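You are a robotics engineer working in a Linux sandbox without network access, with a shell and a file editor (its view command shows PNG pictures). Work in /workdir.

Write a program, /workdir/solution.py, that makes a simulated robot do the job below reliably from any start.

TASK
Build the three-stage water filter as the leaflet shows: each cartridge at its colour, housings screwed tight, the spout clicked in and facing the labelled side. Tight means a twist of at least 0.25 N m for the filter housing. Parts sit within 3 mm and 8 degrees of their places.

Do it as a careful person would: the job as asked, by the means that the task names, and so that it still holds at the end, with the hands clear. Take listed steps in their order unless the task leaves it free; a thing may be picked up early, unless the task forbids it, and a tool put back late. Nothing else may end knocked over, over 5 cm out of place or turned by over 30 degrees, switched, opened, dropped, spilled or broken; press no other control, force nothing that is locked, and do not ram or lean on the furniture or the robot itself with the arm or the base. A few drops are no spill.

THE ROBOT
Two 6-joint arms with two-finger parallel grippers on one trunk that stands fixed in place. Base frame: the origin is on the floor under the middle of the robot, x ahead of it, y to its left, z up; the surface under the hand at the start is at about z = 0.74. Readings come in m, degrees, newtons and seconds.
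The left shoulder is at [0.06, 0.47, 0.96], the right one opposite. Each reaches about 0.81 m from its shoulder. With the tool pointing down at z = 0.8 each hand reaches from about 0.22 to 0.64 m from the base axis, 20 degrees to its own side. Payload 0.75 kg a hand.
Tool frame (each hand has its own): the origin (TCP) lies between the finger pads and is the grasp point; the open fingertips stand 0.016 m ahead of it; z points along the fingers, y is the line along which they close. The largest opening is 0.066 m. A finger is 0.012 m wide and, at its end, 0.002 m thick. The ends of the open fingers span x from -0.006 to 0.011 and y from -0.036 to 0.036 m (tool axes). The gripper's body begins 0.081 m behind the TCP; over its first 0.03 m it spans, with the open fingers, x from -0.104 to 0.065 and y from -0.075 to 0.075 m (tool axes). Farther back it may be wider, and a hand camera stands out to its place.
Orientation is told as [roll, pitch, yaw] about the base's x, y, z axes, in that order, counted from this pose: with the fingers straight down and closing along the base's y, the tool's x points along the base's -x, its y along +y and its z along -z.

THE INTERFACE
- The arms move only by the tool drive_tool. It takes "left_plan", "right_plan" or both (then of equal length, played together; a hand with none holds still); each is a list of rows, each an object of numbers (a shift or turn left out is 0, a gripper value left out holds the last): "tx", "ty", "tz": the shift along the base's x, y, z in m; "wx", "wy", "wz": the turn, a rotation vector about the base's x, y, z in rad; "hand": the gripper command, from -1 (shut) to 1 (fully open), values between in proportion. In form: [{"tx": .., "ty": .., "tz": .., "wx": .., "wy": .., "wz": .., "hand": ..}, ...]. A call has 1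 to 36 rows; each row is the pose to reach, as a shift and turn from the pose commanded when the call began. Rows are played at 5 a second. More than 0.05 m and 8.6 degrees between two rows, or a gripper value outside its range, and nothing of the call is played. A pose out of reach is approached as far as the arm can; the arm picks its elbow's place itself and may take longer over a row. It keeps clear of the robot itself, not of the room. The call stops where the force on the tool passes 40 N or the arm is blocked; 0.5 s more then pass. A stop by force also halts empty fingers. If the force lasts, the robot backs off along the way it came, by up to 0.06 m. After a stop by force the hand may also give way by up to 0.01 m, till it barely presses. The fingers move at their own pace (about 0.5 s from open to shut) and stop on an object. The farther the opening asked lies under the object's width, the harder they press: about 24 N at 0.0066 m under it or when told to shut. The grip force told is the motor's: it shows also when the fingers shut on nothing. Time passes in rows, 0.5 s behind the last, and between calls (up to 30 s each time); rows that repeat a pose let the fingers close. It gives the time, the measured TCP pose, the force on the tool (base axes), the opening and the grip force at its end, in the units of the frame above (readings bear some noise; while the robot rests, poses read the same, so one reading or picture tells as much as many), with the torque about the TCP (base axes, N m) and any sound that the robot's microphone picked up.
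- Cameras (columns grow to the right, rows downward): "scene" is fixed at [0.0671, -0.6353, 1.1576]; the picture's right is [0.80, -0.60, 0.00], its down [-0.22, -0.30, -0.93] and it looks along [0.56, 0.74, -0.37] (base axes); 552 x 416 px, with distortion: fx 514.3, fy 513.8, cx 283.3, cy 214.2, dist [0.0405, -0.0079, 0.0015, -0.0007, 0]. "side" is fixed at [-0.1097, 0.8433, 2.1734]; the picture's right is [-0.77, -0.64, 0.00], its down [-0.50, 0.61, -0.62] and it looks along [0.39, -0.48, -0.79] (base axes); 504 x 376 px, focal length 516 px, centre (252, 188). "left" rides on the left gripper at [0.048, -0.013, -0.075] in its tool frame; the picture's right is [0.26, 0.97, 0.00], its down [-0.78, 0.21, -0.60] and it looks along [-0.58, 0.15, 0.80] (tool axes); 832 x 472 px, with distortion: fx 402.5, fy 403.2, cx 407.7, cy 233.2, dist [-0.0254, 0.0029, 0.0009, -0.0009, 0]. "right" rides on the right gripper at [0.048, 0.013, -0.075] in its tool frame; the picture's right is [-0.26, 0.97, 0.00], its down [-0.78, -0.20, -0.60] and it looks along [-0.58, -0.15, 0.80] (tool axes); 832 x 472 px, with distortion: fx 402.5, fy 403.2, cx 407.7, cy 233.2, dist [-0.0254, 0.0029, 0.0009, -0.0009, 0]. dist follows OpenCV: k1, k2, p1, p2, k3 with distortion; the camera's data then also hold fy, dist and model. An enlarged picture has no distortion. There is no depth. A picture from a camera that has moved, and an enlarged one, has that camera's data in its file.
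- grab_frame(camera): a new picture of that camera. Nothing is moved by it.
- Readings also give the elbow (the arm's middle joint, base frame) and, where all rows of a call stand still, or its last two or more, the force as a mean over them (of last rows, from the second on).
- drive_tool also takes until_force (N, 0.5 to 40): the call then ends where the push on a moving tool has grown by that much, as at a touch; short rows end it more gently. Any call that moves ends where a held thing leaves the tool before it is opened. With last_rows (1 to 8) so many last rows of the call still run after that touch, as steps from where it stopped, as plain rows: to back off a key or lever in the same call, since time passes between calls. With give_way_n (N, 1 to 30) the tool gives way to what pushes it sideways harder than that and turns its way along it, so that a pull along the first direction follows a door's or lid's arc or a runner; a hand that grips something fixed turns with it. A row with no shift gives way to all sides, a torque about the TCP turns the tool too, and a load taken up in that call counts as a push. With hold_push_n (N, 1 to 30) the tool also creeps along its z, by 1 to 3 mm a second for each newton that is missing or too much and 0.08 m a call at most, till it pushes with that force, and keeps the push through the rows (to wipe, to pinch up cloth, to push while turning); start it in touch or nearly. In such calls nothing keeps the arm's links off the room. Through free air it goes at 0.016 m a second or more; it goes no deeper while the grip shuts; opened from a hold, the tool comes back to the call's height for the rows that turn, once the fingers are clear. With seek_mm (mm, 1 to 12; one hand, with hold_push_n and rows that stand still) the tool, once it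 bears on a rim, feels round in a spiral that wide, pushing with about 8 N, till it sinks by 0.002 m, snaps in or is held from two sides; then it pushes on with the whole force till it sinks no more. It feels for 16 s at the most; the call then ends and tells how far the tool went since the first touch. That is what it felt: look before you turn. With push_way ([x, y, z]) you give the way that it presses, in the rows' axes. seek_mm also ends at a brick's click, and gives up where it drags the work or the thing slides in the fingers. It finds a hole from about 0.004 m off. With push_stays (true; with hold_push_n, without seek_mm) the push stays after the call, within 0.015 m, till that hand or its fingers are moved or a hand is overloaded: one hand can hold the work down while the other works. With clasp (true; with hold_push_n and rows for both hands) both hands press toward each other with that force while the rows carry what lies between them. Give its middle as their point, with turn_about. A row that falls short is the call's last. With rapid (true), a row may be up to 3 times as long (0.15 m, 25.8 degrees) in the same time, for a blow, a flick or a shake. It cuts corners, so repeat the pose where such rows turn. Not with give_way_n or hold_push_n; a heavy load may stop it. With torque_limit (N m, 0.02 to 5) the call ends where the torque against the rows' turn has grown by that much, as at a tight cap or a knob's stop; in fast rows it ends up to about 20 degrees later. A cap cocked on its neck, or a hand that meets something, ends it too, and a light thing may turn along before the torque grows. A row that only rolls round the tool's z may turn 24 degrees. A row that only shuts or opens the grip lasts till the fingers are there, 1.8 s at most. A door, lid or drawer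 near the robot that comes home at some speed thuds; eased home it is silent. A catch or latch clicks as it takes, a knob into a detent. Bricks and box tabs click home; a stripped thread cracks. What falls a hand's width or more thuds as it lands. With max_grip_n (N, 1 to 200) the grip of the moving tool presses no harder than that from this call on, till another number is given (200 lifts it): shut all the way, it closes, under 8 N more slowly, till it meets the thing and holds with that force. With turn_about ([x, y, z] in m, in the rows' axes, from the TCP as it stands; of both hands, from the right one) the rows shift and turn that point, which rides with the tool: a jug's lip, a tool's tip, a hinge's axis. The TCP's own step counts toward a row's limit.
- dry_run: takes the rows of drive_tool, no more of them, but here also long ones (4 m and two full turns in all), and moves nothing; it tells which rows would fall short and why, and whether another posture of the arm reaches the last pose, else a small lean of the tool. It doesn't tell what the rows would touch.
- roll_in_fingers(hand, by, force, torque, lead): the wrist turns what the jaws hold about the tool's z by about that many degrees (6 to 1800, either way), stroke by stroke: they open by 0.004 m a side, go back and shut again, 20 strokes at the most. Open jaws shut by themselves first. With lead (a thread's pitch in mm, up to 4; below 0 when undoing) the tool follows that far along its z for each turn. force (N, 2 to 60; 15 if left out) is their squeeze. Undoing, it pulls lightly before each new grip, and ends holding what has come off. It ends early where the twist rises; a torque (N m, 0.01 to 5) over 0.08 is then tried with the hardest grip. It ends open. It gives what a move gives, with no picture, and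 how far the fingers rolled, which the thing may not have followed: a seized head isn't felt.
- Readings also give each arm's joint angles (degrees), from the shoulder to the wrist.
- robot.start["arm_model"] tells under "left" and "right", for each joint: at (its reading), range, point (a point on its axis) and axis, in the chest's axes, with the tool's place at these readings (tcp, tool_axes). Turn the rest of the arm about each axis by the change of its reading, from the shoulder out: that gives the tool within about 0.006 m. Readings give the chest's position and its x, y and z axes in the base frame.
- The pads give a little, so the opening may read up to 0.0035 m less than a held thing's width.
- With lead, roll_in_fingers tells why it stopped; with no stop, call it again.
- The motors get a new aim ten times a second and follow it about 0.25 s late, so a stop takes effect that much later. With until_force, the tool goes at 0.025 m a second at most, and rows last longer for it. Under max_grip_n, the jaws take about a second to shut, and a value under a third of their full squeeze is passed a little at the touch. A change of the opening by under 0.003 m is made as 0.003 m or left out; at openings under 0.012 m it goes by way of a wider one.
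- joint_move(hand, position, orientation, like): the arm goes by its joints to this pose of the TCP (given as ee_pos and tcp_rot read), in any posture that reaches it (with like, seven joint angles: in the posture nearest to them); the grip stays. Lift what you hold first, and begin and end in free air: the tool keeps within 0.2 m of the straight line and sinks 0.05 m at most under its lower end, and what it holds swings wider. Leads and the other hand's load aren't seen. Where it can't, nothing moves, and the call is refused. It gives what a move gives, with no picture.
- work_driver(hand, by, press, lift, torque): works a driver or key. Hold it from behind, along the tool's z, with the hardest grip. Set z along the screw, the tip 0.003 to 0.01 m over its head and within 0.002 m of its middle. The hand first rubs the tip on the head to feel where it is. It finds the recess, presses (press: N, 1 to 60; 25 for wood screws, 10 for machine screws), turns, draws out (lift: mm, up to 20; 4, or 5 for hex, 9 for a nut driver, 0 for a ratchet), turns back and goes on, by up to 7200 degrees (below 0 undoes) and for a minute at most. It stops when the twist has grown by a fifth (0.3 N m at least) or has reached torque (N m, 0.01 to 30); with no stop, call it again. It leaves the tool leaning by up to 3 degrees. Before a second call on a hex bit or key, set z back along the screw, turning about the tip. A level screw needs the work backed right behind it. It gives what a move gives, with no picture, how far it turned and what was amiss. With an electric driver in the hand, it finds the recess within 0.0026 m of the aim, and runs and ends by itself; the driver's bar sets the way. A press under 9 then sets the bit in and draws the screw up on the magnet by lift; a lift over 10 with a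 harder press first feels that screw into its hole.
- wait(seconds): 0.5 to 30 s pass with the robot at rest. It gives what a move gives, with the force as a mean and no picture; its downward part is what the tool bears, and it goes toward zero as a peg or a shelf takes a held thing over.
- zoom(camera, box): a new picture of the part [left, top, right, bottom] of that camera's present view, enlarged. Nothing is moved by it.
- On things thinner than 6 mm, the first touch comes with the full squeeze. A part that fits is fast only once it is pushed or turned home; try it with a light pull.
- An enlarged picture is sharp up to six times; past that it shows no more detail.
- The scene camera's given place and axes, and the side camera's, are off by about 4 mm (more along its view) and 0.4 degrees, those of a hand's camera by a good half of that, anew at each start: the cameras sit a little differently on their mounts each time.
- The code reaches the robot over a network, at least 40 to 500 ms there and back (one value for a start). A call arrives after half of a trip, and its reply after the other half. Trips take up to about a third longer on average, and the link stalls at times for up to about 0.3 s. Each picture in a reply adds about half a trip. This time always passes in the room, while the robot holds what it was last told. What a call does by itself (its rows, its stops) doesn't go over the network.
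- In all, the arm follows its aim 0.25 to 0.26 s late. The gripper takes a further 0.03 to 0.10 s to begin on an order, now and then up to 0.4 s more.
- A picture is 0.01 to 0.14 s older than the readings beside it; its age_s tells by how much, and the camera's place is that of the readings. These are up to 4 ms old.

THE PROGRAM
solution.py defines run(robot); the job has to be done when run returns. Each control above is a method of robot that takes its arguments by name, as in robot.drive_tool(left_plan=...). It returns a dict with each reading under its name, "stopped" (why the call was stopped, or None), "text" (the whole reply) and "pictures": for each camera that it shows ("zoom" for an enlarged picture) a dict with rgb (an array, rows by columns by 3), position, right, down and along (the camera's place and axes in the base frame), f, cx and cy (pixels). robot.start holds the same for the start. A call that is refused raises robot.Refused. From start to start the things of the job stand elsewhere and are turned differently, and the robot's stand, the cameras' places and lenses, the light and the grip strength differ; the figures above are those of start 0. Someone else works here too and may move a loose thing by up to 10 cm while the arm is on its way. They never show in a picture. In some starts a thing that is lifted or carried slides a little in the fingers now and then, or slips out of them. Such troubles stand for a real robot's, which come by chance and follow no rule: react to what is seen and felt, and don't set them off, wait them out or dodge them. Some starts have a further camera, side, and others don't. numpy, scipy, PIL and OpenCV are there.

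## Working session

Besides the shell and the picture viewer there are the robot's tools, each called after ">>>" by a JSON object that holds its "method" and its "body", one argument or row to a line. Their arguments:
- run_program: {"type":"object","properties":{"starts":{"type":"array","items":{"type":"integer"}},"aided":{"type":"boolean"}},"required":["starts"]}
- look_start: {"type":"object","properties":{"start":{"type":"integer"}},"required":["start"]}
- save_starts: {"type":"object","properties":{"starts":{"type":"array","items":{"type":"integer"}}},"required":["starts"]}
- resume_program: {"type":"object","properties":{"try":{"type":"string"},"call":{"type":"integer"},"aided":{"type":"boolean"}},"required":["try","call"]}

Start 0 reads:
t: 0.0
left_ee_pos: [0.4297, 0.321, 0.9887]
left_tcp_rot: [0.4, 1.2, -0.2]
left_contact_force: [0.3, 0.1, 0.0]
left_ft_torque: [0.02, -0.03, -0.01]
left_width: 0.066
left_finger_force: 0.0
left_joint angles: [21.9, 9.5, 0.0, 91.6, 0.1, 80.2, 21.7]
left_elbow: [0.161, 0.43, 1.2459]
right_ee_pos: [0.3473, -0.0562, 1.0062]
right_tcp_rot: [-1.0, 0.8, 0.4]
right_contact_force: [-2.0, -0.6, -1.3]
right_ft_torque: [0.06, 0.0, 0.01]
right_width: 0.066
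right_finger_force: 0.1
right_joint angles: [55.2, 32.0, 0.0, 53.6, 0.2, 95.7, 54.7]
right_elbow: [0.18, -0.298, 1.183]
chest position: [0.0001, 0.0001, 0.9601]
chest axes: [[1.0, 0.0, 0.0], [0.0, 1.0, 0.0], [0.0, 0.0, 1.0]]
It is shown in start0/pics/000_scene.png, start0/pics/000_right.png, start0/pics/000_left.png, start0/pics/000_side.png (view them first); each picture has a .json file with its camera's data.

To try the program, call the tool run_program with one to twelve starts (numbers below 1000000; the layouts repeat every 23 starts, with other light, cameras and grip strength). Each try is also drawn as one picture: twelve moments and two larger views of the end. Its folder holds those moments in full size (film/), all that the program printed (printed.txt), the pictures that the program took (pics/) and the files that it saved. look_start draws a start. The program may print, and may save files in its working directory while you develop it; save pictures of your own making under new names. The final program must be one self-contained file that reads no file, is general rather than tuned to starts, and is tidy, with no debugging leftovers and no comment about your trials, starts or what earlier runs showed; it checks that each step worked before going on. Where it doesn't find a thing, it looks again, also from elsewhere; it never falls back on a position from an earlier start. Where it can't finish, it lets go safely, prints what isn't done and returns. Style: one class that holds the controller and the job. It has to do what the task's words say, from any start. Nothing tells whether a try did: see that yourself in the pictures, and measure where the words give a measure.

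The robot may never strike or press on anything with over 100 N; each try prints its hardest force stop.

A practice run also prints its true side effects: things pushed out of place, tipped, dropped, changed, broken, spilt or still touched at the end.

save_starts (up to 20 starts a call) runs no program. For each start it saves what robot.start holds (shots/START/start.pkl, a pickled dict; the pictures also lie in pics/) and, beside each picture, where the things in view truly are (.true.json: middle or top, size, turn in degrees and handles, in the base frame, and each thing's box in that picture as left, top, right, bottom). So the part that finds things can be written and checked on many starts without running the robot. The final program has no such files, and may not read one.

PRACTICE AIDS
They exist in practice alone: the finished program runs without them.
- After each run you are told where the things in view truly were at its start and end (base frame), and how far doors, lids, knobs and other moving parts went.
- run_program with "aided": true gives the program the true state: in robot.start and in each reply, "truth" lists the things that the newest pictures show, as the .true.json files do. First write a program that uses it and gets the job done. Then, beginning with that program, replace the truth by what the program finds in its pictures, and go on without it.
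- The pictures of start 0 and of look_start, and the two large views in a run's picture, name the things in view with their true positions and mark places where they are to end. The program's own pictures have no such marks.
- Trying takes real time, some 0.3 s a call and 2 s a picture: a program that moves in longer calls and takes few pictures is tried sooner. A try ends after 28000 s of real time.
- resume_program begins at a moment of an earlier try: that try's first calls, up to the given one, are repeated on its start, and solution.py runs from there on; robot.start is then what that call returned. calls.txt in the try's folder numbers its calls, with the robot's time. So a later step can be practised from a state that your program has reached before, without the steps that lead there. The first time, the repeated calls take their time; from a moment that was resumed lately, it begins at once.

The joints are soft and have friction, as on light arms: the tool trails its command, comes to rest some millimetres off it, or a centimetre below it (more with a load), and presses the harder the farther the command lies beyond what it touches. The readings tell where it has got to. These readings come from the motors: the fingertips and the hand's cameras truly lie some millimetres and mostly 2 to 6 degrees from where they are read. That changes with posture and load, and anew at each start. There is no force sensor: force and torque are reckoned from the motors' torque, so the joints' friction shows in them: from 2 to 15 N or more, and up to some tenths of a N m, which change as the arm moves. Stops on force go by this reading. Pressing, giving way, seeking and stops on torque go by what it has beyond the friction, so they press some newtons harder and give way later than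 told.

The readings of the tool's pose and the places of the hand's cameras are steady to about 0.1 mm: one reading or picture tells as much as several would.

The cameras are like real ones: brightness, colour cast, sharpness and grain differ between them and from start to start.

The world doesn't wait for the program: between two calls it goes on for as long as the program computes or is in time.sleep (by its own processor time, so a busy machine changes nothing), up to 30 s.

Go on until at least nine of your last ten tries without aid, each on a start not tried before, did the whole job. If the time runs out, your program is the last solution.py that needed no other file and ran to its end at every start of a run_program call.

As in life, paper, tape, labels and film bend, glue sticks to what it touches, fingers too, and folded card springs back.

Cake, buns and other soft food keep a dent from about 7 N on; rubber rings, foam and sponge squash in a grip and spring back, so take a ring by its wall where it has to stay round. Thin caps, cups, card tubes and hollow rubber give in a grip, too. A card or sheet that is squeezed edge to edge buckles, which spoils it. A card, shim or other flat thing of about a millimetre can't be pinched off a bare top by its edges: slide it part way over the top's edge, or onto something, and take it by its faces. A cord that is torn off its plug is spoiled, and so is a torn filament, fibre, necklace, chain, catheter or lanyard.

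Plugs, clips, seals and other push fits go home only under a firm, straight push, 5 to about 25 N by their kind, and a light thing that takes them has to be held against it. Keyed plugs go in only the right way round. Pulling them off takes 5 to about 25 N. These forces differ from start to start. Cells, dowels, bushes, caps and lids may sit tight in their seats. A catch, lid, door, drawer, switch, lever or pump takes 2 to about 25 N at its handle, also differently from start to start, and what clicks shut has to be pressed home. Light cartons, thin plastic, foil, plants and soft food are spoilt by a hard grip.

```bash
cd /workdir; ls -laR . | head -50; cat start0/pics/*.json; nproc; free -g; python3 -c "import cv2, scipy, numpy; print(cv2.__version__, scipy.__version__, numpy.__version__)"; pip list 2>/dev/null
```

```text
.:
total 16
drwxr-xr-x  4 agent agent 4096 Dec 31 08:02 .
drwxr-xr-x 22 root  root  4096 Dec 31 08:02 ..
drwxr-xr-x  2 agent agent 4096 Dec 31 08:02 pics
drwxr-xr-x  3 agent agent 4096 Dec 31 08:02 start0

./pics:
total 8
drwxr-xr-x 2 agent agent 4096 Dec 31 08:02 .
drwxr-xr-x 4 agent agent 4096 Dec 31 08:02 ..

./start0:
total 12
drwxr-xr-x 3 agent agent 4096 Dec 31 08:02 .
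drwxr-xr-x 4 agent agent 4096 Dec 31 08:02 ..
drwxr-xr-x 2 agent agent 4096 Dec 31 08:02 pics

./start0/pics:
total 1748
drwxr-xr-x 2 agent agent   4096 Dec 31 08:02 .
drwxr-xr-x 3 agent agent   4096 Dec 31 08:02 ..
-rw-r--r-- 1 agent agent    277 Jan  1  1970 000_left.json
-rw-r--r-- 1 agent agent 487157 Jan  1  1970 000_left.png
-rw-r--r-- 1 agent agent    279 Jan  1  1970 000_right.json
-rw-r--r-- 1 agent agent 582532 Jan  1  1970 000_right.png
-rw-r--r-- 1 agent agent    278 Jan  1  1970 000_scene.json
-rw-r--r-- 1 agent agent 352594 Jan  1  1970 000_scene.png
-rw-r--r-- 1 agent agent    199 Jan  1  1970 000_side.json
-rw-r--r-- 1 agent agent 334443 Jan  1  1970 000_side.png
{"position": [0.3838, 0.3076, 1.0644], "right": [-0.2539, 0.9672, 0.0109], "down": [0.7881, 0.2005, 0.5819], "along": [0.5606, 0.1564, -0.8132], "f": 402.5, "cx": 407.7, "cy": 233.2, "fy": 403.2, "dist": [-0.0254, 0.0029, 0.0009, -0.0009, 0], "model": "radial", "age_s": 0.034}{"position": [0.3012, -0.0431, 1.0815], "right": [0.2472, 0.9687, -0.0217], "down": [0.7864, -0.1875, 0.5887], "along": [0.5661, -0.1627, -0.8081], "f": 402.5, "cx": 407.7, "cy": 233.2, "fy": 403.2, "dist": [-0.0254, 0.0029, 0.0009, -0.0009, 0], "model": "radial", "age_s": 0.04}{"position": [0.0671, -0.6353, 1.1576], "right": [0.8007, -0.5991, 0.0], "down": [-0.2238, -0.2991, -0.9276], "along": [0.5557, 0.7427, -0.3735], "f": 514.3, "cx": 283.3, "cy": 214.2, "fy": 513.8, "dist": [0.0405, -0.0079, 0.0015, -0.0007, 0], "model": "radial", "age_s": 0.079}{"position": [-0.1097, 0.8433, 2.1734], "right": [-0.7713, -0.6364, 0.0], "down": [-0.501, 0.6071, -0.6168], "along": [0.3925, -0.4757, -0.7871], "f": 516.5, "cx": 252.0, "cy": 188.0, "age_s": 0.068}2
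               total        used        free      shared  buff/cache   available
Mem:               3           0           3           0           0           3
Swap:              0           0           0
4.12.0 1.16.1 2.3.5
```

View /workdir/start0/pics/000_scene.png

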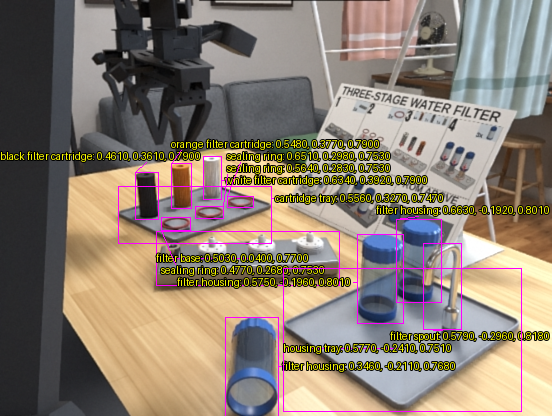

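View /workdir/start0/pics/000_right.png

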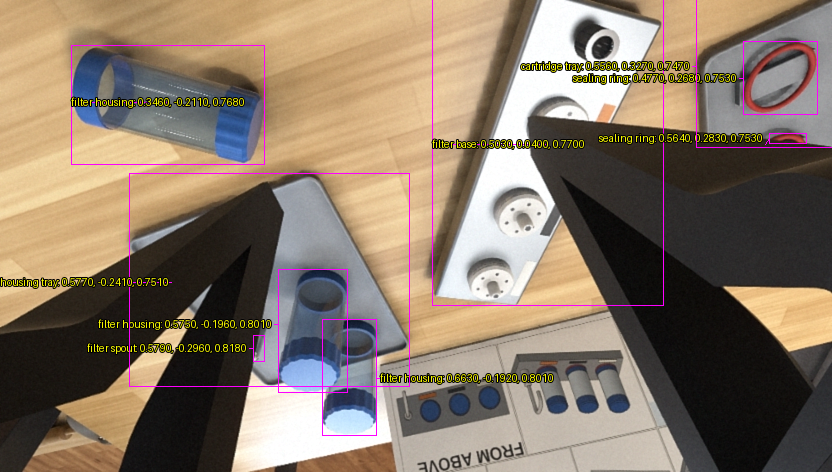

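View /workdir/start0/pics/000_left.png

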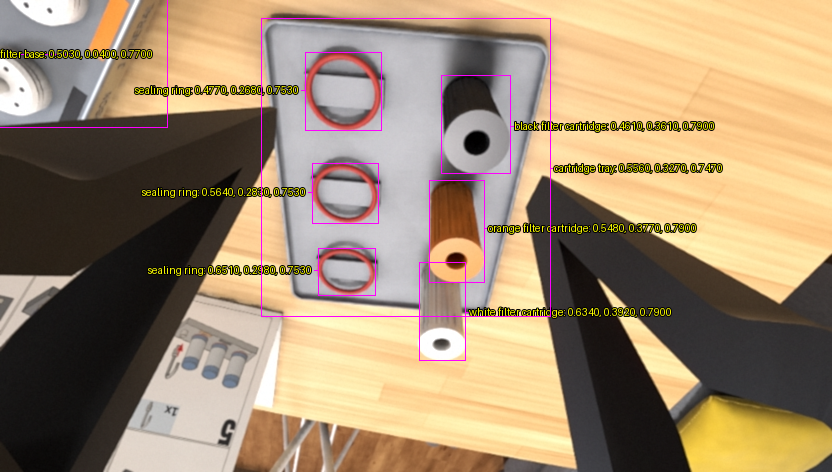

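View /workdir/start0/pics/000_side.png

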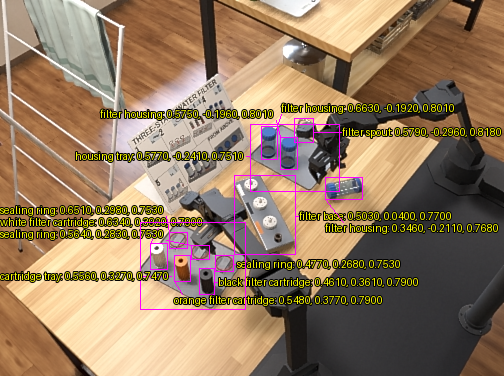

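>>> {"method": "save_starts", "body": {
  "starts": [0,1,2,3,4,5,6,7,8,9,10,11,12,13,14,15,16,17,18,19]
}}

```text
shots/0: start.pkl, pics/000_scene.true.json, pics/000_right.true.json, pics/000_left.true.json, pics/000_side.true.json
shots/1: start.pkl, pics/000_scene.true.json, pics/000_right.true.json, pics/000_left.true.json, pics/000_side.true.json
shots/2: start.pkl, pics/000_scene.true.json, pics/000_right.true.json, pics/000_left.true.json, pics/000_side.true.json
shots/3: start.pkl, pics/000_scene.true.json, pics/000_right.true.json, pics/000_left.true.json, pics/000_side.true.json
shots/4: start.pkl, pics/000_scene.true.json, pics/000_right.true.json, pics/000_left.true.json, pics/000_side.true.json
shots/5: start.pkl, pics/000_scene.true.json, pics/000_right.true.json, pics/000_left.true.json, pics/000_side.true.json
shots/6: start.pkl, pics/000_scene.true.json, pics/000_right.true.json, pics/000_left.true.json, pics/000_side.true.json
shots/7: start.pkl, pics/000_scene.true.json, pics/000_right.true.json, pics/000_left.true.json, pics/000_side.true.json
shots/8: start.pkl, pics/000_scene.true.json, pics/000_right.true.json, pics/000_left.true.json, pics/000_side.true.json
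shots/9: start.pkl, pics/000_scene.true.json, pics/000_right.true.json, pics/000_left.true.json, pics/000_side.true.json
shots/10: start.pkl, pics/000_scene.true.json, pics/000_right.true.json, pics/000_left.true.json, pics/000_side.true.json
shots/11: start.pkl, pics/000_scene.true.json, pics/000_right.true.json, pics/000_left.true.json, pics/000_side.true.json
shots/12: start.pkl, pics/000_scene.true.json, pics/000_right.true.json, pics/000_left.true.json, pics/000_side.true.json
shots/13: start.pkl, pics/000_scene.true.json, pics/000_right.true.json, pics/000_left.true.json, pics/000_side.true.json
shots/14: start.pkl, pics/000_scene.true.json, pics/000_right.true.json, pics/000_left.true.json, pics/000_side.true.json
shots/15: start.pkl, pics/000_scene.true.json, pics/000_right.true.json, pics/000_left.true.json, pics/000_side.true.json
shots/16: start.pkl, pics/000_scene.true.json, pics/000_right.true.json, pics/000_left.true.json, pics/000_side.true.json
shots/17: start.pkl, pics/000_scene.true.json, pics/000_right.true.json, pics/000_left.true.json, pics/000_side.true.json
shots/18: start.pkl, pics/000_scene.true.json, pics/000_right.true.json, pics/000_left.true.json, pics/000_side.true.json
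shots/19: start.pkl, pics/000_scene.true.json, pics/000_right.true.json, pics/000_left.true.json, pics/000_side.true.json
```

```bash
cd /workdir; cat > solution.py <<'E'
import pickle
def run(robot):
    s=robot.start
    for k,v in s.items():
        if k!='pictures': print(k, v)
    print([m for m in dir(robot) if not m.startswith('_')])
    for box in ([290,70,530,250],[320,80,430,170],[410,90,520,180],[300,140,410,230],[380,160,500,250],[140,220,350,300],[110,140,280,250],[340,200,480,340]):
        r=robot.zoom(camera='scene',box=box)
        print(r['text'])
        print({k:(v.shape if hasattr(v,'shape') else v) for k,v in r['pictures']['zoom'].items()})
E
```

```text
(no output)
```

>>> {"method": "run_program", "body": {
  "starts": [0],
  "aided": true
}}

```text
start 0: the program ran to its end; ended at 3 s after 8 calls; force stops 0; side effects: none; picture: runs/002_start0/film.png
truly, at the start (base frame, m): filter base middle [0.503, 0.04, 0.77], turned 151.0 degrees; sealing ring middle [0.477, 0.268, 0.753], turned -80.0 degrees; white filter cartridge middle [0.634, 0.392, 0.79], turned -80.0 degrees; sealing ring middle [0.564, 0.283, 0.753], turned -80.0 degrees; black filter cartridge middle [0.461, 0.361, 0.79], turned -80.0 degrees; sealing ring middle [0.651, 0.298, 0.753], turned -80.0 degrees; orange filter cartridge middle [0.548, 0.377, 0.79], turned -80.0 degrees; filter housing middle [0.346, -0.211, 0.768], turned -125.0 degrees; filter housing middle [0.575, -0.196, 0.801], turned -87.0 degrees; filter housing middle [0.663, -0.192, 0.801], turned -87.0 degrees; filter spout middle [0.579, -0.296, 0.818], turned -87.0 degrees; cartridge tray middle [0.556, 0.327, 0.747], turned -80.0 degrees; housing tray middle [0.577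, -0.241, 0.751], turned -87.0 degrees
truly, at the end (base frame, m): filter base middle [0.503, 0.04, 0.77], turned 151.0 degrees; sealing ring middle [0.477, 0.268, 0.753], turned -80.0 degrees; white filter cartridge middle [0.634, 0.392, 0.79], turned -80.0 degrees; sealing ring middle [0.564, 0.283, 0.753], turned -80.0 degrees; black filter cartridge middle [0.461, 0.361, 0.79], turned -80.0 degrees; sealing ring middle [0.651, 0.298, 0.753], turned -80.0 degrees; orange filter cartridge middle [0.548, 0.377, 0.79], turned -80.0 degrees; filter housing middle [0.346, -0.211, 0.768], turned -125.0 degrees; filter housing middle [0.575, -0.196, 0.801], turned -87.0 degrees; filter housing middle [0.663, -0.192, 0.801], turned -87.0 degrees; filter spout middle [0.579, -0.296, 0.818], turned -87.0 degrees; cartridge tray middle [0.556, 0.327, 0.747], turned -80.0 degrees; housing tray middle [0.577, -0.241, 0.751], turned -87.0 degrees
, 0.1924], [0.3725, 0.9281, -0.0018], [0.0212, -0.0066, 0.9998]], 'slides': [False, False, False, False, False, False, False], 'tcp': [0.4297, 0.3212, 0.0286], 'tool_axes': [[-0.9998, 0.0029, 0.0204], [0.003, 1.0, 0.0065], [-0.0204, 0.0066, -0.9998]]}, 'right': {'at': [55.17, 31.99, 0.0, 53.62, 0.15, 95.73, 54.69], 'range': [[-175.0, 175.0], [-104.0, 70.0], [0.0, 0.0], [2.0, 178.0], [-175.0, 175.0], [-105.0, 126.0], [-175.0, 175.0]], 'point': [[0.06, -0.47, -0.0481], [0.06, -0.47, 0.0], [0.06, -0.47, 0.0], [0.1796, -0.2981, 0.2229], [0.2935, -0.1344, 0.2382], [0.3504, -0.0525, 0.2459], [0.3488, -0.0544, 0.1412]], 'axis': [[0.0, 0.0, 1.0], [-0.8209, 0.5711, 0.0], [0.0, 0.0, 0.0], [-0.8209, 0.5711, 0.0], [0.5694, 0.8185, 0.0766], [-0.821, 0.5709, 0.0026], [-0.0155, -0.0176, -0.9997]], 'slides': [False, False, False, False, False, False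, False], 'tcp': [0.3474, -0.0561, 0.0462], 'tool_axes': [[-0.9999, -0.0078, 0.0148], [-0.008, 0.9998, -0.0175], [-0.0147, -0.0176, -0.9997]]}}
['Refused', 'start']
2.32 times; it has an f, cx and cy of its own
{'position': (3,), 'right': (3,), 'down': (3,), 'along': (3,), 'f': 1192.5, 'cx': -15.7, 'cy': 334.1, 'age_s': 0.096, 'rgb': (417, 552, 3)}
4.64 times; it has an f, cx and cy of its own
{'position': (3,), 'right': (3,), 'down': (3,), 'along': (3,), 'f': 2386.1, 'cx': -148.5, 'cy': 622.1, 'age_s': 0.047, 'rgb': (417, 552, 3)}
4.65 times; it has an f, cx and cy of its own
{'position': (3,), 'right': (3,), 'down': (3,), 'along': (3,), 'f': 2390.4, 'cx': -563.8, 'cy': 576.0, 'age_s': 0.045, 'rgb': (417, 552, 3)}
4.63 times; it has an f, cx and cy of its own
{'position': (3,), 'right': (3,), 'down': (3,), 'along': (3,), 'f': 2381.8, 'cx': -55.7, 'cy': 343.9, 'age_s': 0.053, 'rgb': (417, 552, 3)}
4.64 times; it has an f, cx and cy of its own
{'position': (3,), 'right': (3,), 'down': (3,), 'along': (3,), 'f': 2386.1, 'cx': -447.9, 'cy': 251.3, 'age_s': 0.051, 'rgb': (417, 552, 3)}
2.64 times; it has an f, cx and cy of its own
{'position': (3,), 'right': (3,), 'down': (3,), 'along': (3,), 'f': 1355.4, 'cx': 376.3, 'cy': 88.1, 'age_s': 0.049, 'rgb': (417, 552, 3)}
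3.26 times; it has an f, cx and cy of its own
{'position': (3,), 'right': (3,), 'down': (3,), 'along': (3,), 'f': 1678.8, 'cx': 562.6, 'cy': 271.2, 'age_s': 0.057, 'rgb': (417, 552, 3)}
2.99 times; it has an f, cx and cy of its own
{'position': (3,), 'right': (3,), 'down': (3,), 'along': (3,), 'f': 1536.1, 'cx': -100.9, 'cy': 42.5, 'age_s': 0.054, 'rgb': (417, 552, 3)}
```

```bash
cd /workdir; ls -R runs | head -60; cat runs/002_start0/printed.txt | head -40 | cut -c1-6000; cat runs/002_start0/calls.txt; ls -R shots/0; cat shots/0/pics/000_scene.true.json
```

```text
runs:
002_start0

runs/002_start0:
calls.txt
film
film.png
pics
printed.txt
solution.py

runs/002_start0/film:
00_0s.png
01_0s.png
02_0s.png
03_0s.png
04_0s.png
05_0s.png
06_3s.png
07_3s.png
08_3s.png
09_3s.png
10_3s.png
11_3s.png

runs/002_start0/pics:
000_left.json
000_left.png
000_right.json
000_right.png
000_scene.json
000_scene.png
000_side.json
000_side.png
001_zoom.json
001_zoom.png
002_zoom.json
002_zoom.png
003_zoom.json
003_zoom.png
004_zoom.json
004_zoom.png
005_zoom.json
005_zoom.png
006_zoom.json
006_zoom.png
007_zoom.json
007_zoom.png
008_zoom.json
008_zoom.png
stopped None
text t: 0.0
left_ee_pos: [0.4297, 0.321, 0.9887]
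left_tcp_rot: [0.4, 1.2, -0.2]
left_contact_force: [0.3, 0.1, 0.0]
left_ft_torque: [0.02, -0.03, -0.01]
left_width: 0.066
left_finger_force: 0.0
left_joint angles: [21.9, 9.5, 0.0, 91.6, 0.1, 80.2, 21.7]
left_elbow: [0.161, 0.43, 1.2459]
right_ee_pos: [0.3473, -0.0562, 1.0062]
right_tcp_rot: [-1.0, 0.8, 0.4]
right_contact_force: [-2.0, -0.6, -1.3]
right_ft_torque: [0.06, 0.0, 0.01]
right_width: 0.066
right_finger_force: 0.1
right_joint angles: [55.2, 32.0, 0.0, 53.6, 0.2, 95.7, 54.7]
right_elbow: [0.18, -0.298, 1.183]
chest position: [0.0001, 0.0001, 0.9601]
chest axes: [[1.0, 0.0, 0.0], [0.0, 1.0, 0.0], [0.0, 0.0, 1.0]]
t 0.0
left_ee_pos [0.4297, 0.321, 0.9887]
left_tcp_rot [0.4, 1.2, -0.2]
left_contact_force [0.3, 0.1, 0.0]
left_ft_torque [0.02, -0.03, -0.01]
left_width 0.066
left_finger_force 0.0
left_joint angles [21.9, 9.5, 0.0, 91.6, 0.1, 80.2, 21.7]
left_elbow [0.161, 0.43, 1.2459]
right_ee_pos [0.3473, -0.0562, 1.0062]
right_tcp_rot [-1.0, 0.8, 0.4]
right_contact_force [-2.0, -0.6, -1.3]
right_ft_torque [0.06, 0.0, 0.01]
right_width 0.066
right_finger_force 0.1
right_joint angles [55.2, 32.0, 0.0, 53.6, 0.2, 95.7, 54.7]
right_elbow [0.18, -0.298, 1.183]
chest position [0.0001, 0.0001, 0.9601]
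chest axes [[1.0, 0.0, 0.0], [0.0, 1.0, 0.0], [0.0, 0.0, 1.0]]
truth [{'name': 'filter base', 'centre': [0.503, 0.04, 0.77], 'size': [0.3, 0.1, 0.061], 'yaw': 151.0, 'tilt': 0, 'foot_top_z': [0.74, 0.801]}, {'name': 'sealing ring', 'centre': [0.477, 0.268, 0.753], 'size': [0.057, 0.057, 0.005], 'yaw': -80.0, 'tilt': 0, 'foot_top_z': [0.751, 0.756]}, {'name': 'white filter cartridge', 'centre': [0.634, 0.392, 0.79], 'size': [0.037, 0.039, 0.092], 'yaw': -80.0, 'tilt': 0, 'foot_top_z': [0.744, 0.836]}, {'name': 'sealing ring', 'centre': [0.564, 0.283, 0.753], 'size': [0.057, 0.057, 0.005], 'yaw': -80.0, 'tilt': 0, 'foot_top_z': [0.751, 0.756]}, {'name': 'black filter cartridge', 'centre': [0.461, 0.361, 0.79], 'size': [0.037, 0.039, 0.092], 'yaw': -80.0, 'tilt': 0, 'foot_top_z': [0.744, 0.836]}, {'name': 'sealing ring', 'centre': [0.651, 0.298, 0.753], 'size': [0.057, 0.057, 0.005], 'yaw': -80.0, 'tilt': 0, 'foot_top_z': [0.751, 0.756]}, {'name': 'orange filter cartridge', 'centre': [0.548, 0.377, 0.79], 'size': [0.037, 0.039, 0.092], 'yaw': -80.0, 'tilt': 0, 'foot_top_z': [0.744, 0.836]}, {'name': 'filter housing', 'centre': [0.346, -0.211, 0.768], 'size': [0.056, 0.056, 0.115], 'yaw': -125.0, 'tilt': 90, 'foot_top_z': [0.739, 0.796]}, {'name': 'filter housing', 'centre': [0.575, -0.196, 0.801], 'size': [0.056, 0.056, 0.115], 'yaw': -87.0, 'tilt': 0, 'foot_top_z': [0.744, 0.859]}, {'name': 'filter housing', 'centre': [0.663, -0.192, 0.801], 'size': [0.056, 0.056, 0.115], 'yaw': -87.0, 'tilt': 0, 'foot_top_z': [0.744, 0.859]}, {'name': 'filter spout', 'centre': [0.579, -0.296, 0.818], 'size': [0.02, 0.078, 0.149], 'yaw': -87.0, 'tilt': 2, 'foot_top_z': [0.742, 0.894]}, {'name': 'cartridge tray', 'centre': [0.556, 0.327, 0.747], 'size': [0.21, 0.27, 0.014], 'yaw': -80.0, 'tilt':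 0, 'foot_top_z': [0.74, 0.754]}, {'name': 'housing tray', 'centre': [0.577, -0.241, 0.751], 'size': [0.21, 0.27, 0.022], 'yaw': -87.0, 'tilt': 0, 'foot_top_z': [0.74, 0.762]}]
1 0.1 s zoom
2 0.5 s zoom
3 0.8 s zoom
4 1.2 s zoom
5 1.5 s zoom
6 1.8 s zoom
7 2.2 s zoom
8 2.5 s zoom
shots/0:
pics
start.pkl

shots/0/pics:
000_left.json
000_left.png
000_left.true.json
000_right.json
000_right.png
000_right.true.json
000_scene.json
000_scene.png
000_scene.true.json
000_side.json
000_side.png
000_side.true.json
{"time_s": 0.0, "things": [{"name": "filter base", "centre": [0.503, 0.04, 0.77], "size": [0.3, 0.1, 0.061], "yaw": 151.0, "tilt": 0, "foot_top_z": [0.74, 0.801], "box": [156, 231, 339, 285]}, {"name": "sealing ring", "centre": [0.477, 0.268, 0.753], "size": [0.057, 0.057, 0.005], "yaw": -80.0, "tilt": 0, "foot_top_z": [0.751, 0.756], "box": [161, 217, 190, 230]}, {"name": "white filter cartridge", "centre": [0.634, 0.392, 0.79], "size": [0.037, 0.039, 0.092], "yaw": -80.0, "tilt": 0, "foot_top_z": [0.744, 0.836], "box": [203, 156, 221, 199]}, {"name": "sealing ring", "centre": [0.564, 0.283, 0.753], "size": [0.057, 0.057, 0.005], "yaw": -80.0, "tilt": 0, "foot_top_z": [0.751, 0.756], "box": [195, 206, 223, 218]}, {"name": "black filter cartridge", "centre": [0.461, 0.361, 0.79], "size": [0.037, 0.039, 0.092], "yaw": -80.0, "tilt": 0, "foot_top_z": [0.744, 0.836], "box": [135, 172, 158, 219]}, {"name": "sealing ring", "centre": [0.651, 0.298, 0.753], "size": [0.057, 0.057, 0.005], "yaw": -80.0, "tilt": 0, "foot_top_z": [0.751, 0.756], "box": [227, 196, 253, 207]}, {"name": "orange filter cartridge", "centre": [0.548, 0.377, 0.79], "size": [0.037, 0.039, 0.092], "yaw": -80.0, "tilt": 0, "foot_top_z": [0.744, 0.836], "box": [171, 163, 191, 208]}, {"name": "filter housing",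 "centre": [0.346, -0.211, 0.768], "size": [0.056, 0.056, 0.115], "yaw": -125.0, "tilt": 90, "foot_top_z": [0.739, 0.796], "box": [225, 317, 278, 417]}, {"name": "filter housing", "centre": [0.575, -0.196, 0.801], "size": [0.056, 0.056, 0.115], "yaw": -87.0, "tilt": 0, "foot_top_z": [0.744, 0.859], "box": [357, 234, 403, 323]}, {"name": "filter housing", "centre": [0.663, -0.192, 0.801], "size": [0.056, 0.056, 0.115], "yaw": -87.0, "tilt": 0, "foot_top_z": [0.744, 0.859], "box": [396, 219, 441, 302]}, {"name": "filter spout", "centre": [0.579, -0.296, 0.818], "size": [0.02, 0.078, 0.149], "yaw": -87.0, "tilt": 2, "foot_top_z": [0.742, 0.894], "box": [423, 243, 461, 329]}, {"name": "cartridge tray", "centre": [0.556, 0.327, 0.747], "size": [0.21, 0.27, 0.014], "yaw": -80.0, "tilt": 0, "foot_top_z": [0.74, 0.754], "box": [118, 186, 271, 243]}, {"name": "housing tray", "centre": [0.577, -0.241, 0.751], "size": [0.21, 0.27, 0.022], "yaw": -87.0, "tilt": 0, "foot_top_z": [0.74, 0.762], "box": [283, 268, 521, 411]}]}
```

View /workdir/runs/002_start0/film.png

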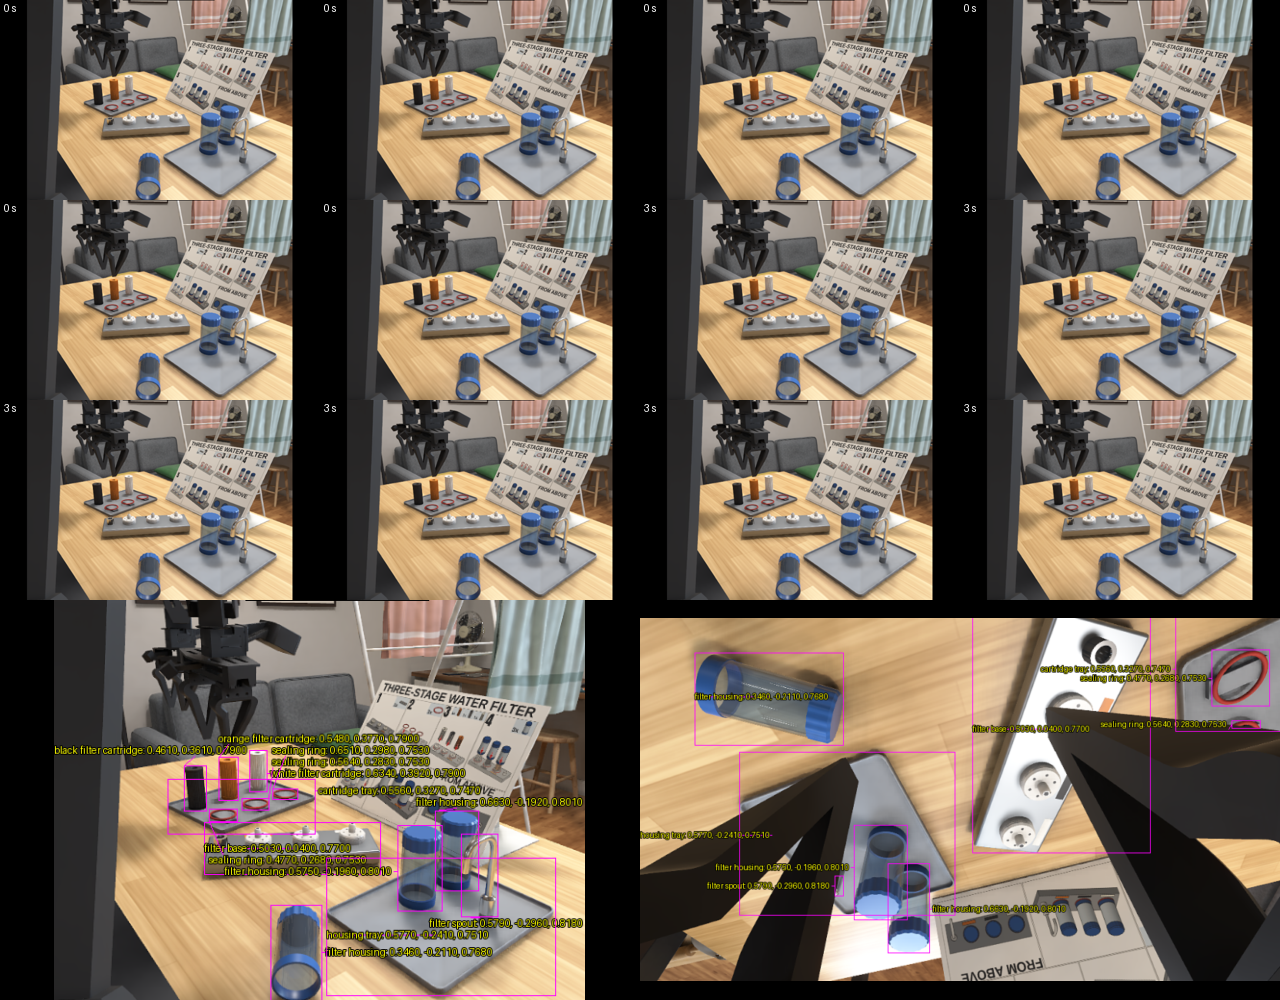

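```bash
cd /workdir; mkdir -p tools tmp; cat > tools/mont.py <<'E'
import sys, cv2, numpy as np
def mont(files, out, cols=2, w=None, label=True):
    ims=[cv2.imread(f) if isinstance(f,str) else f for f in files]
    if w: ims=[cv2.resize(i,(w,int(i.shape[0]*w/i.shape[1])),interpolation=cv2.INTER_AREA if w<i.shape[1] else cv2.INTER_CUBIC) for i in ims]
    H=max(i.shape[0] for i in ims); W=max(i.shape[1] for i in ims)
    rows=(len(ims)+cols-1)//cols
    M=np.zeros((rows*H,cols*W,3),np.uint8)
    for k,i in enumerate(ims):
        r,c=divmod(k,cols); M[r*H:r*H+i.shape[0],c*W:c*W+i.shape[1]]=i
        if label and isinstance(files[k],str):
            p=files[k].split('/')
            t=(p[-3]+'/' if len(p)>2 else '')+p[-1][:-4]
            cv2.putText(M,t,(c*W+3,r*H+14),0,0.45,(0,0,0),3);cv2.putText(M,t,(c*W+3,r*H+14),0,0.45,(0,255,255),1)
    cv2.imwrite(out,M)
if __name__=='__main__':
    mont(sys.argv[4:],sys.argv[1],int(sys.argv[2]),int(sys.argv[3]) or None)
E
python3 tools/mont.py tmp/a.png 2 0 runs/002_start0/pics/00[2-5]_zoom.png; python3 tools/mont.py tmp/b.png 2 0 runs/002_start0/pics/00[1678]_zoom.png
```

```text
(no output)
```

View /workdir/tmp/a.png

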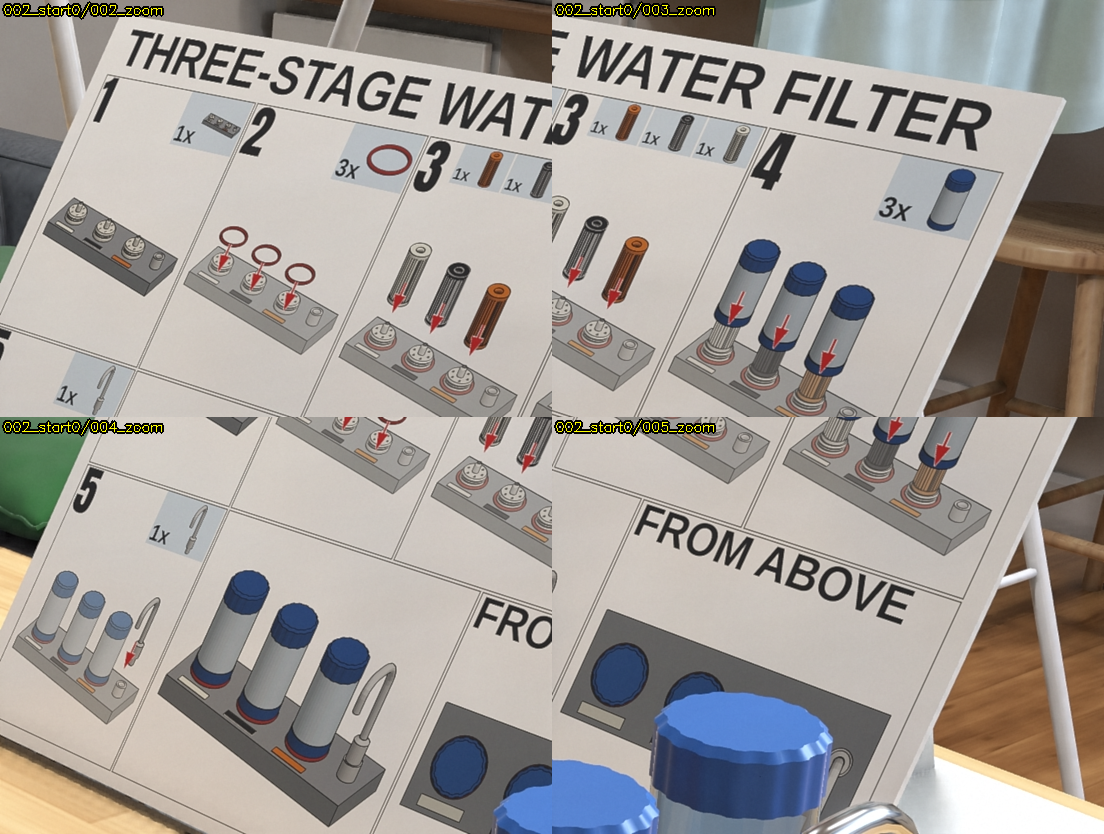

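View /workdir/tmp/b.png

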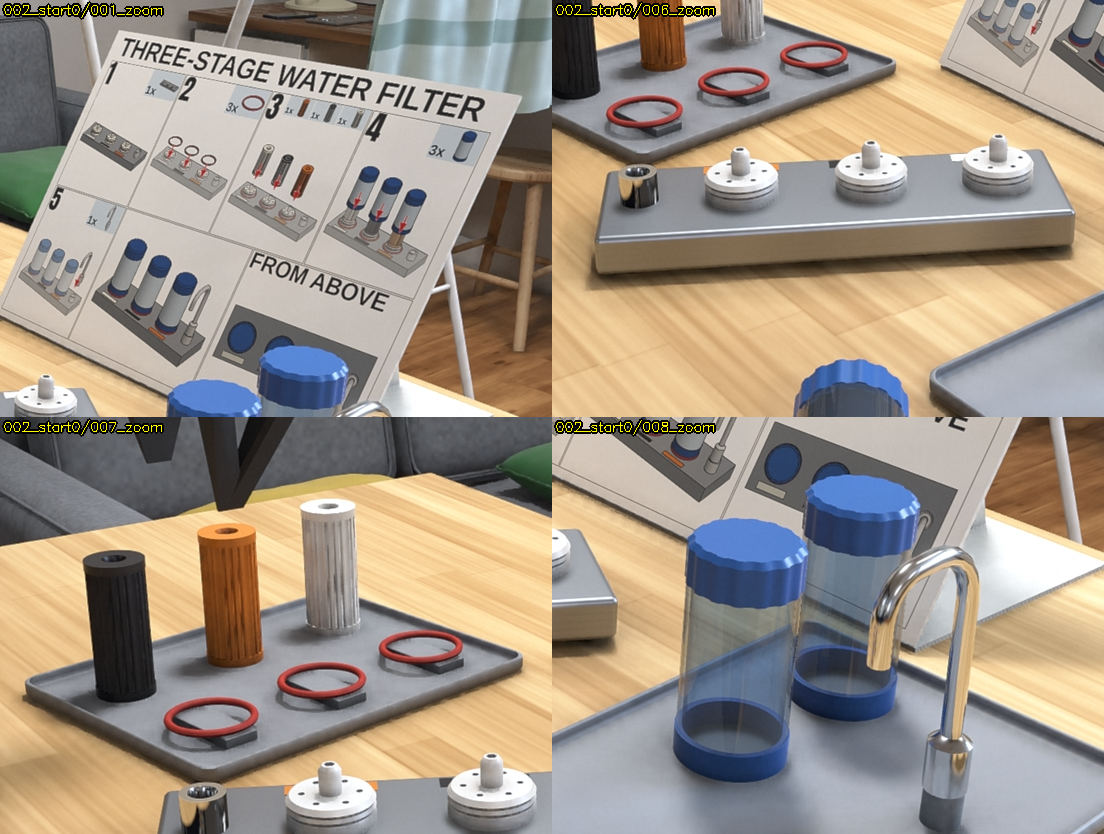

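```bash
cd /workdir; python3 tools/mont.py tmp/a.png 3 0 shots/{1,2,3,4,5,6,7,8,9}/pics/000_scene.png; python3 tools/mont.py tmp/b.png 3 0 shots/{10,11,12,13,14,15,16,17,18,19}/pics/000_scene.png
cat > tools/truth.py <<'E'
import json,glob,pickle
def truth(s):
    d={}
    for f in glob.glob(f'/workdir/shots/{s}/pics/*.true.json'):
        for t in json.load(open(f))['things']:
            d[(t['name'],tuple(t['centre']))]=t
    return sorted(d.values(),key=lambda t:t['name'])
if __name__=='__main__':
  for s in range(20):
    st=pickle.load(open(f'/workdir/shots/{s}/start.pkl','rb'))
    print(s, list(st['pictures']), st['pictures']['scene']['position'])
    print('   '+'; '.join(f"{t['name'].replace('filter ','').replace('cartridge','c').replace('sealing ','')} {t['centre'][0]:.2f},{t['centre'][1]:.2f}"+(f" y{t['yaw']:.0f}" if t['tilt']>5 or t['name'].split()[-1] in('base','tray','spout') else '')+(f" T{t['tilt']}" if t['tilt']>5 else '') for t in truth(s)))
E
python3 tools/truth.py
```

```text
0 ['scene', 'right', 'left', 'side'] [ 0.0671 -0.6353  1.1576]
   black c 0.46,0.36; c tray 0.56,0.33 y-80; base 0.50,0.04 y151; housing 0.35,-0.21 y-125 T90; housing 0.57,-0.20; housing 0.66,-0.19; spout 0.58,-0.30 y-87; housing tray 0.58,-0.24 y-87; orange c 0.55,0.38; ring 0.48,0.27; ring 0.56,0.28; ring 0.65,0.30; white c 0.63,0.39
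1 ['scene', 'right', 'left', 'side'] [0.0171 1.1055 1.3677]
   black c 0.46,0.40; base 0.52,0.01 y-13; housing 0.47,-0.30 y87 T90; housing 0.57,-0.24; housing 0.65,-0.23; spout 0.57,-0.34 y-87; orange c 0.55,0.42; ring 0.48,0.31; ring 0.56,0.32; ring 0.65,0.34; white c 0.63,0.43
2 ['scene', 'right', 'left', 'side'] [ 0.1403 -0.7084  1.1381]
   black c 0.48,0.41; c tray 0.57,0.36 y-93; base 0.56,0.04 y94; housing 0.47,-0.24 y-103 T90; housing 0.58,-0.22; housing 0.67,-0.23; spout 0.57,-0.32 y-93; housing tray 0.57,-0.27 y-93; orange c 0.57,0.41; ring 0.48,0.32; ring 0.57,0.32; ring 0.66,0.31; white c 0.66,0.41
3 ['scene', 'right', 'left', 'side'] [ 0.2227 -0.8179  1.1664]
   black c 0.47,0.32; c tray 0.55,0.26 y-98; base 0.52,-0.02 y179; housing 0.40,-0.33 y83 T90; housing 0.58,-0.31; housing 0.67,-0.32; spout 0.57,-0.41 y-94; housing tray 0.58,-0.36 y-94; orange c 0.56,0.31; ring 0.46,0.23; ring 0.55,0.21; ring 0.63,0.20; white c 0.65,0.29
4 ['scene', 'right', 'left', 'side'] [ 0.197  -1.0984  1.1258]
   black c 0.48,0.43; base 0.48,-0.00 y-146; housing 0.47,-0.21; housing 0.56,-0.21; housing 0.64,-0.20; spout 0.56,-0.31 y-87; orange c 0.57,0.43; ring 0.49,0.33; ring 0.58,0.34; ring 0.66,0.34; white c 0.66,0.43
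5 ['scene', 'right', 'left', 'side'] [-0.802   1.2913  1.6299]
   black c 0.47,0.33; base 0.48,-0.08 y11; housing 0.40,-0.31 y97 T90; housing 0.58,-0.32; housing 0.67,-0.32; spout 0.58,-0.42 y-91; orange c 0.55,0.33; ring 0.46,0.24; ring 0.55,0.23; ring 0.64,0.23; white c 0.64,0.33
6 ['scene', 'right', 'left', 'side'] [-0.0853 -0.9698  1.22  ]
   black c 0.47,0.39; base 0.52,0.08 y-9; housing 0.47,-0.29 y84 T90; housing 0.57,-0.22; housing 0.66,-0.23; spout 0.56,-0.32 y-96; orange c 0.56,0.38; ring 0.47,0.29; ring 0.56,0.28; ring 0.64,0.28; white c 0.65,0.37
7 ['scene', 'right', 'left', 'side'] [ 0.2069 -0.7646  1.1009]
   black c 0.47,0.43; c tray 0.56,0.37 y-94; base 0.60,0.04 y71; housing 0.49,-0.26 y2 T90; housing 0.55,-0.24; housing 0.63,-0.25; spout 0.53,-0.34 y-98; housing tray 0.54,-0.28 y-98; orange c 0.56,0.42; ring 0.46,0.33; ring 0.55,0.33; ring 0.64,0.32; white c 0.65,0.41
8 ['scene', 'right', 'left', 'side'] [ 0.0285 -1.0969  1.3152]
   black c 0.48,0.37; base 0.50,0.02 y-57; housing 0.48,-0.26; housing 0.57,-0.28; housing 0.65,-0.29; spout 0.55,-0.38 y-100; housing tray 0.56,-0.32 y-100; orange c 0.57,0.37; ring 0.48,0.28; ring 0.56,0.27; ring 0.65,0.27; white c 0.66,0.36
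9 ['scene', 'right', 'left', 'side'] [-0.3021 -1.7196  1.295 ]
   black c 0.47,0.34; base 0.53,-0.05 y63; housing 0.45,-0.34 y90 T90; housing 0.55,-0.30; housing 0.64,-0.30; spout 0.54,-0.40 y-95; orange c 0.56,0.33; ring 0.46,0.25; ring 0.55,0.24; ring 0.64,0.23; white c 0.65,0.32
10 ['scene', 'right', 'left', 'side'] [ 0.085  -0.778   1.1676]
   black c 0.46,0.32; base 0.52,-0.04 y-112; housing 0.40,-0.31 y-101 T90; housing 0.58,-0.29; housing 0.67,-0.29; spout 0.58,-0.39 y-88; housing tray 0.58,-0.34 y-88; orange c 0.55,0.32; ring 0.47,0.22; ring 0.55,0.23; ring 0.64,0.23; white c 0.64,0.33
11 ['scene', 'right', 'left', 'side'] [-0.3909  0.8253  1.4595]
   black c 0.46,0.41; c tray 0.55,0.38 y-81; base 0.52,0.04 y-41; housing 0.45,-0.25 y-93 T90; housing 0.55,-0.21; housing 0.64,-0.21; spout 0.55,-0.31 y-91; orange c 0.54,0.43; ring 0.47,0.32; ring 0.56,0.34; ring 0.65,0.35; white c 0.63,0.44
12 ['scene', 'right', 'left', 'side'] [0.0869 0.7724 1.1458]
   black c 0.47,0.41; c tray 0.55,0.35 y-94; base 0.56,0.07 y152; housing 0.48,-0.22 y-115 T90; housing 0.57,-0.21; housing 0.66,-0.22; spout 0.56,-0.30 y-97; housing tray 0.57,-0.25 y-97; orange c 0.56,0.40; ring 0.46,0.31; ring 0.55,0.31; ring 0.64,0.30; white c 0.64,0.39
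13 ['scene', 'right', 'left', 'side'] [-0.1479  1.5077  1.2693]
   black c 0.46,0.41; c tray 0.55,0.37 y-85; base 0.57,0.04 y-113; housing 0.47,-0.22; housing 0.56,-0.23; housing 0.65,-0.24; spout 0.55,-0.33 y-97; orange c 0.54,0.42; ring 0.46,0.32; ring 0.55,0.32; ring 0.64,0.33; white c 0.63,0.42
14 ['scene', 'right', 'left', 'side'] [ 0.101  -1.0934  1.1315]
   black c 0.46,0.37; c tray 0.56,0.33 y-86; base 0.47,0.03 y-166; housing 0.40,-0.26 y-97 T90; housing 0.58,-0.23; housing 0.67,-0.23; spout 0.58,-0.33 y-90; housing tray 0.58,-0.27 y-90; orange c 0.55,0.38; ring 0.47,0.28; ring 0.56,0.28; ring 0.65,0.29; white c 0.64,0.39
15 ['scene', 'right', 'left', 'side'] [ 0.1181 -0.7735  1.3568]
   black c 0.49,0.32; base 0.49,-0.00 y32; housing 0.46,-0.38 y114 T90; housing 0.54,-0.32; housing 0.63,-0.31; spout 0.55,-0.42 y-82; orange c 0.58,0.31; ring 0.48,0.23; ring 0.57,0.22; ring 0.65,0.21; white c 0.66,0.30
16 ['scene', 'right', 'left', 'side'] [-0.0623 -0.8865  1.2308]
   black c 0.48,0.44; c tray 0.56,0.38 y-99; base 0.54,0.10 y28; housing 0.39,-0.20 y-105 T90; housing 0.58,-0.22; housing 0.67,-0.21; spout 0.58,-0.32 y-87; orange c 0.57,0.42; ring 0.47,0.34; ring 0.56,0.33; ring 0.64,0.32; white c 0.66,0.41
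17 ['scene', 'right', 'left', 'side'] [0.2733 0.7492 1.2433]
   black c 0.48,0.35; c tray 0.56,0.29 y-99; base 0.51,-0.01 y-34; housing 0.42,-0.31; housing 0.56,-0.27; housing 0.64,-0.27; spout 0.56,-0.37 y-88; housing tray 0.56,-0.32 y-88; orange c 0.57,0.34; ring 0.47,0.26; ring 0.56,0.24; ring 0.64,0.23; white c 0.66,0.32
18 ['scene', 'right', 'left', 'side'] [ 0.1724 -0.8065  1.1125]
   black c 0.49,0.37; c tray 0.57,0.32 y-95; base 0.49,0.02 y-116; housing 0.47,-0.35 y-72 T90; housing 0.56,-0.28; housing 0.65,-0.28; spout 0.56,-0.38 y-91; housing tray 0.56,-0.33 y-91; orange c 0.57,0.37; ring 0.48,0.28; ring 0.57,0.27; ring 0.66,0.26; white c 0.66,0.36
19 ['scene', 'right', 'left', 'side'] [-0.0116  1.0052  1.4427]
   black c 0.52,0.36; c tray 0.61,0.32 y-83; base 0.53,0.03 y-5; housing 0.50,-0.32 y-109 T90; housing 0.61,-0.29; housing 0.70,-0.31; spout 0.59,-0.39 y-104; orange c 0.60,0.37; ring 0.53,0.26; ring 0.61,0.27; ring 0.70,0.28; white c 0.69,0.38
```

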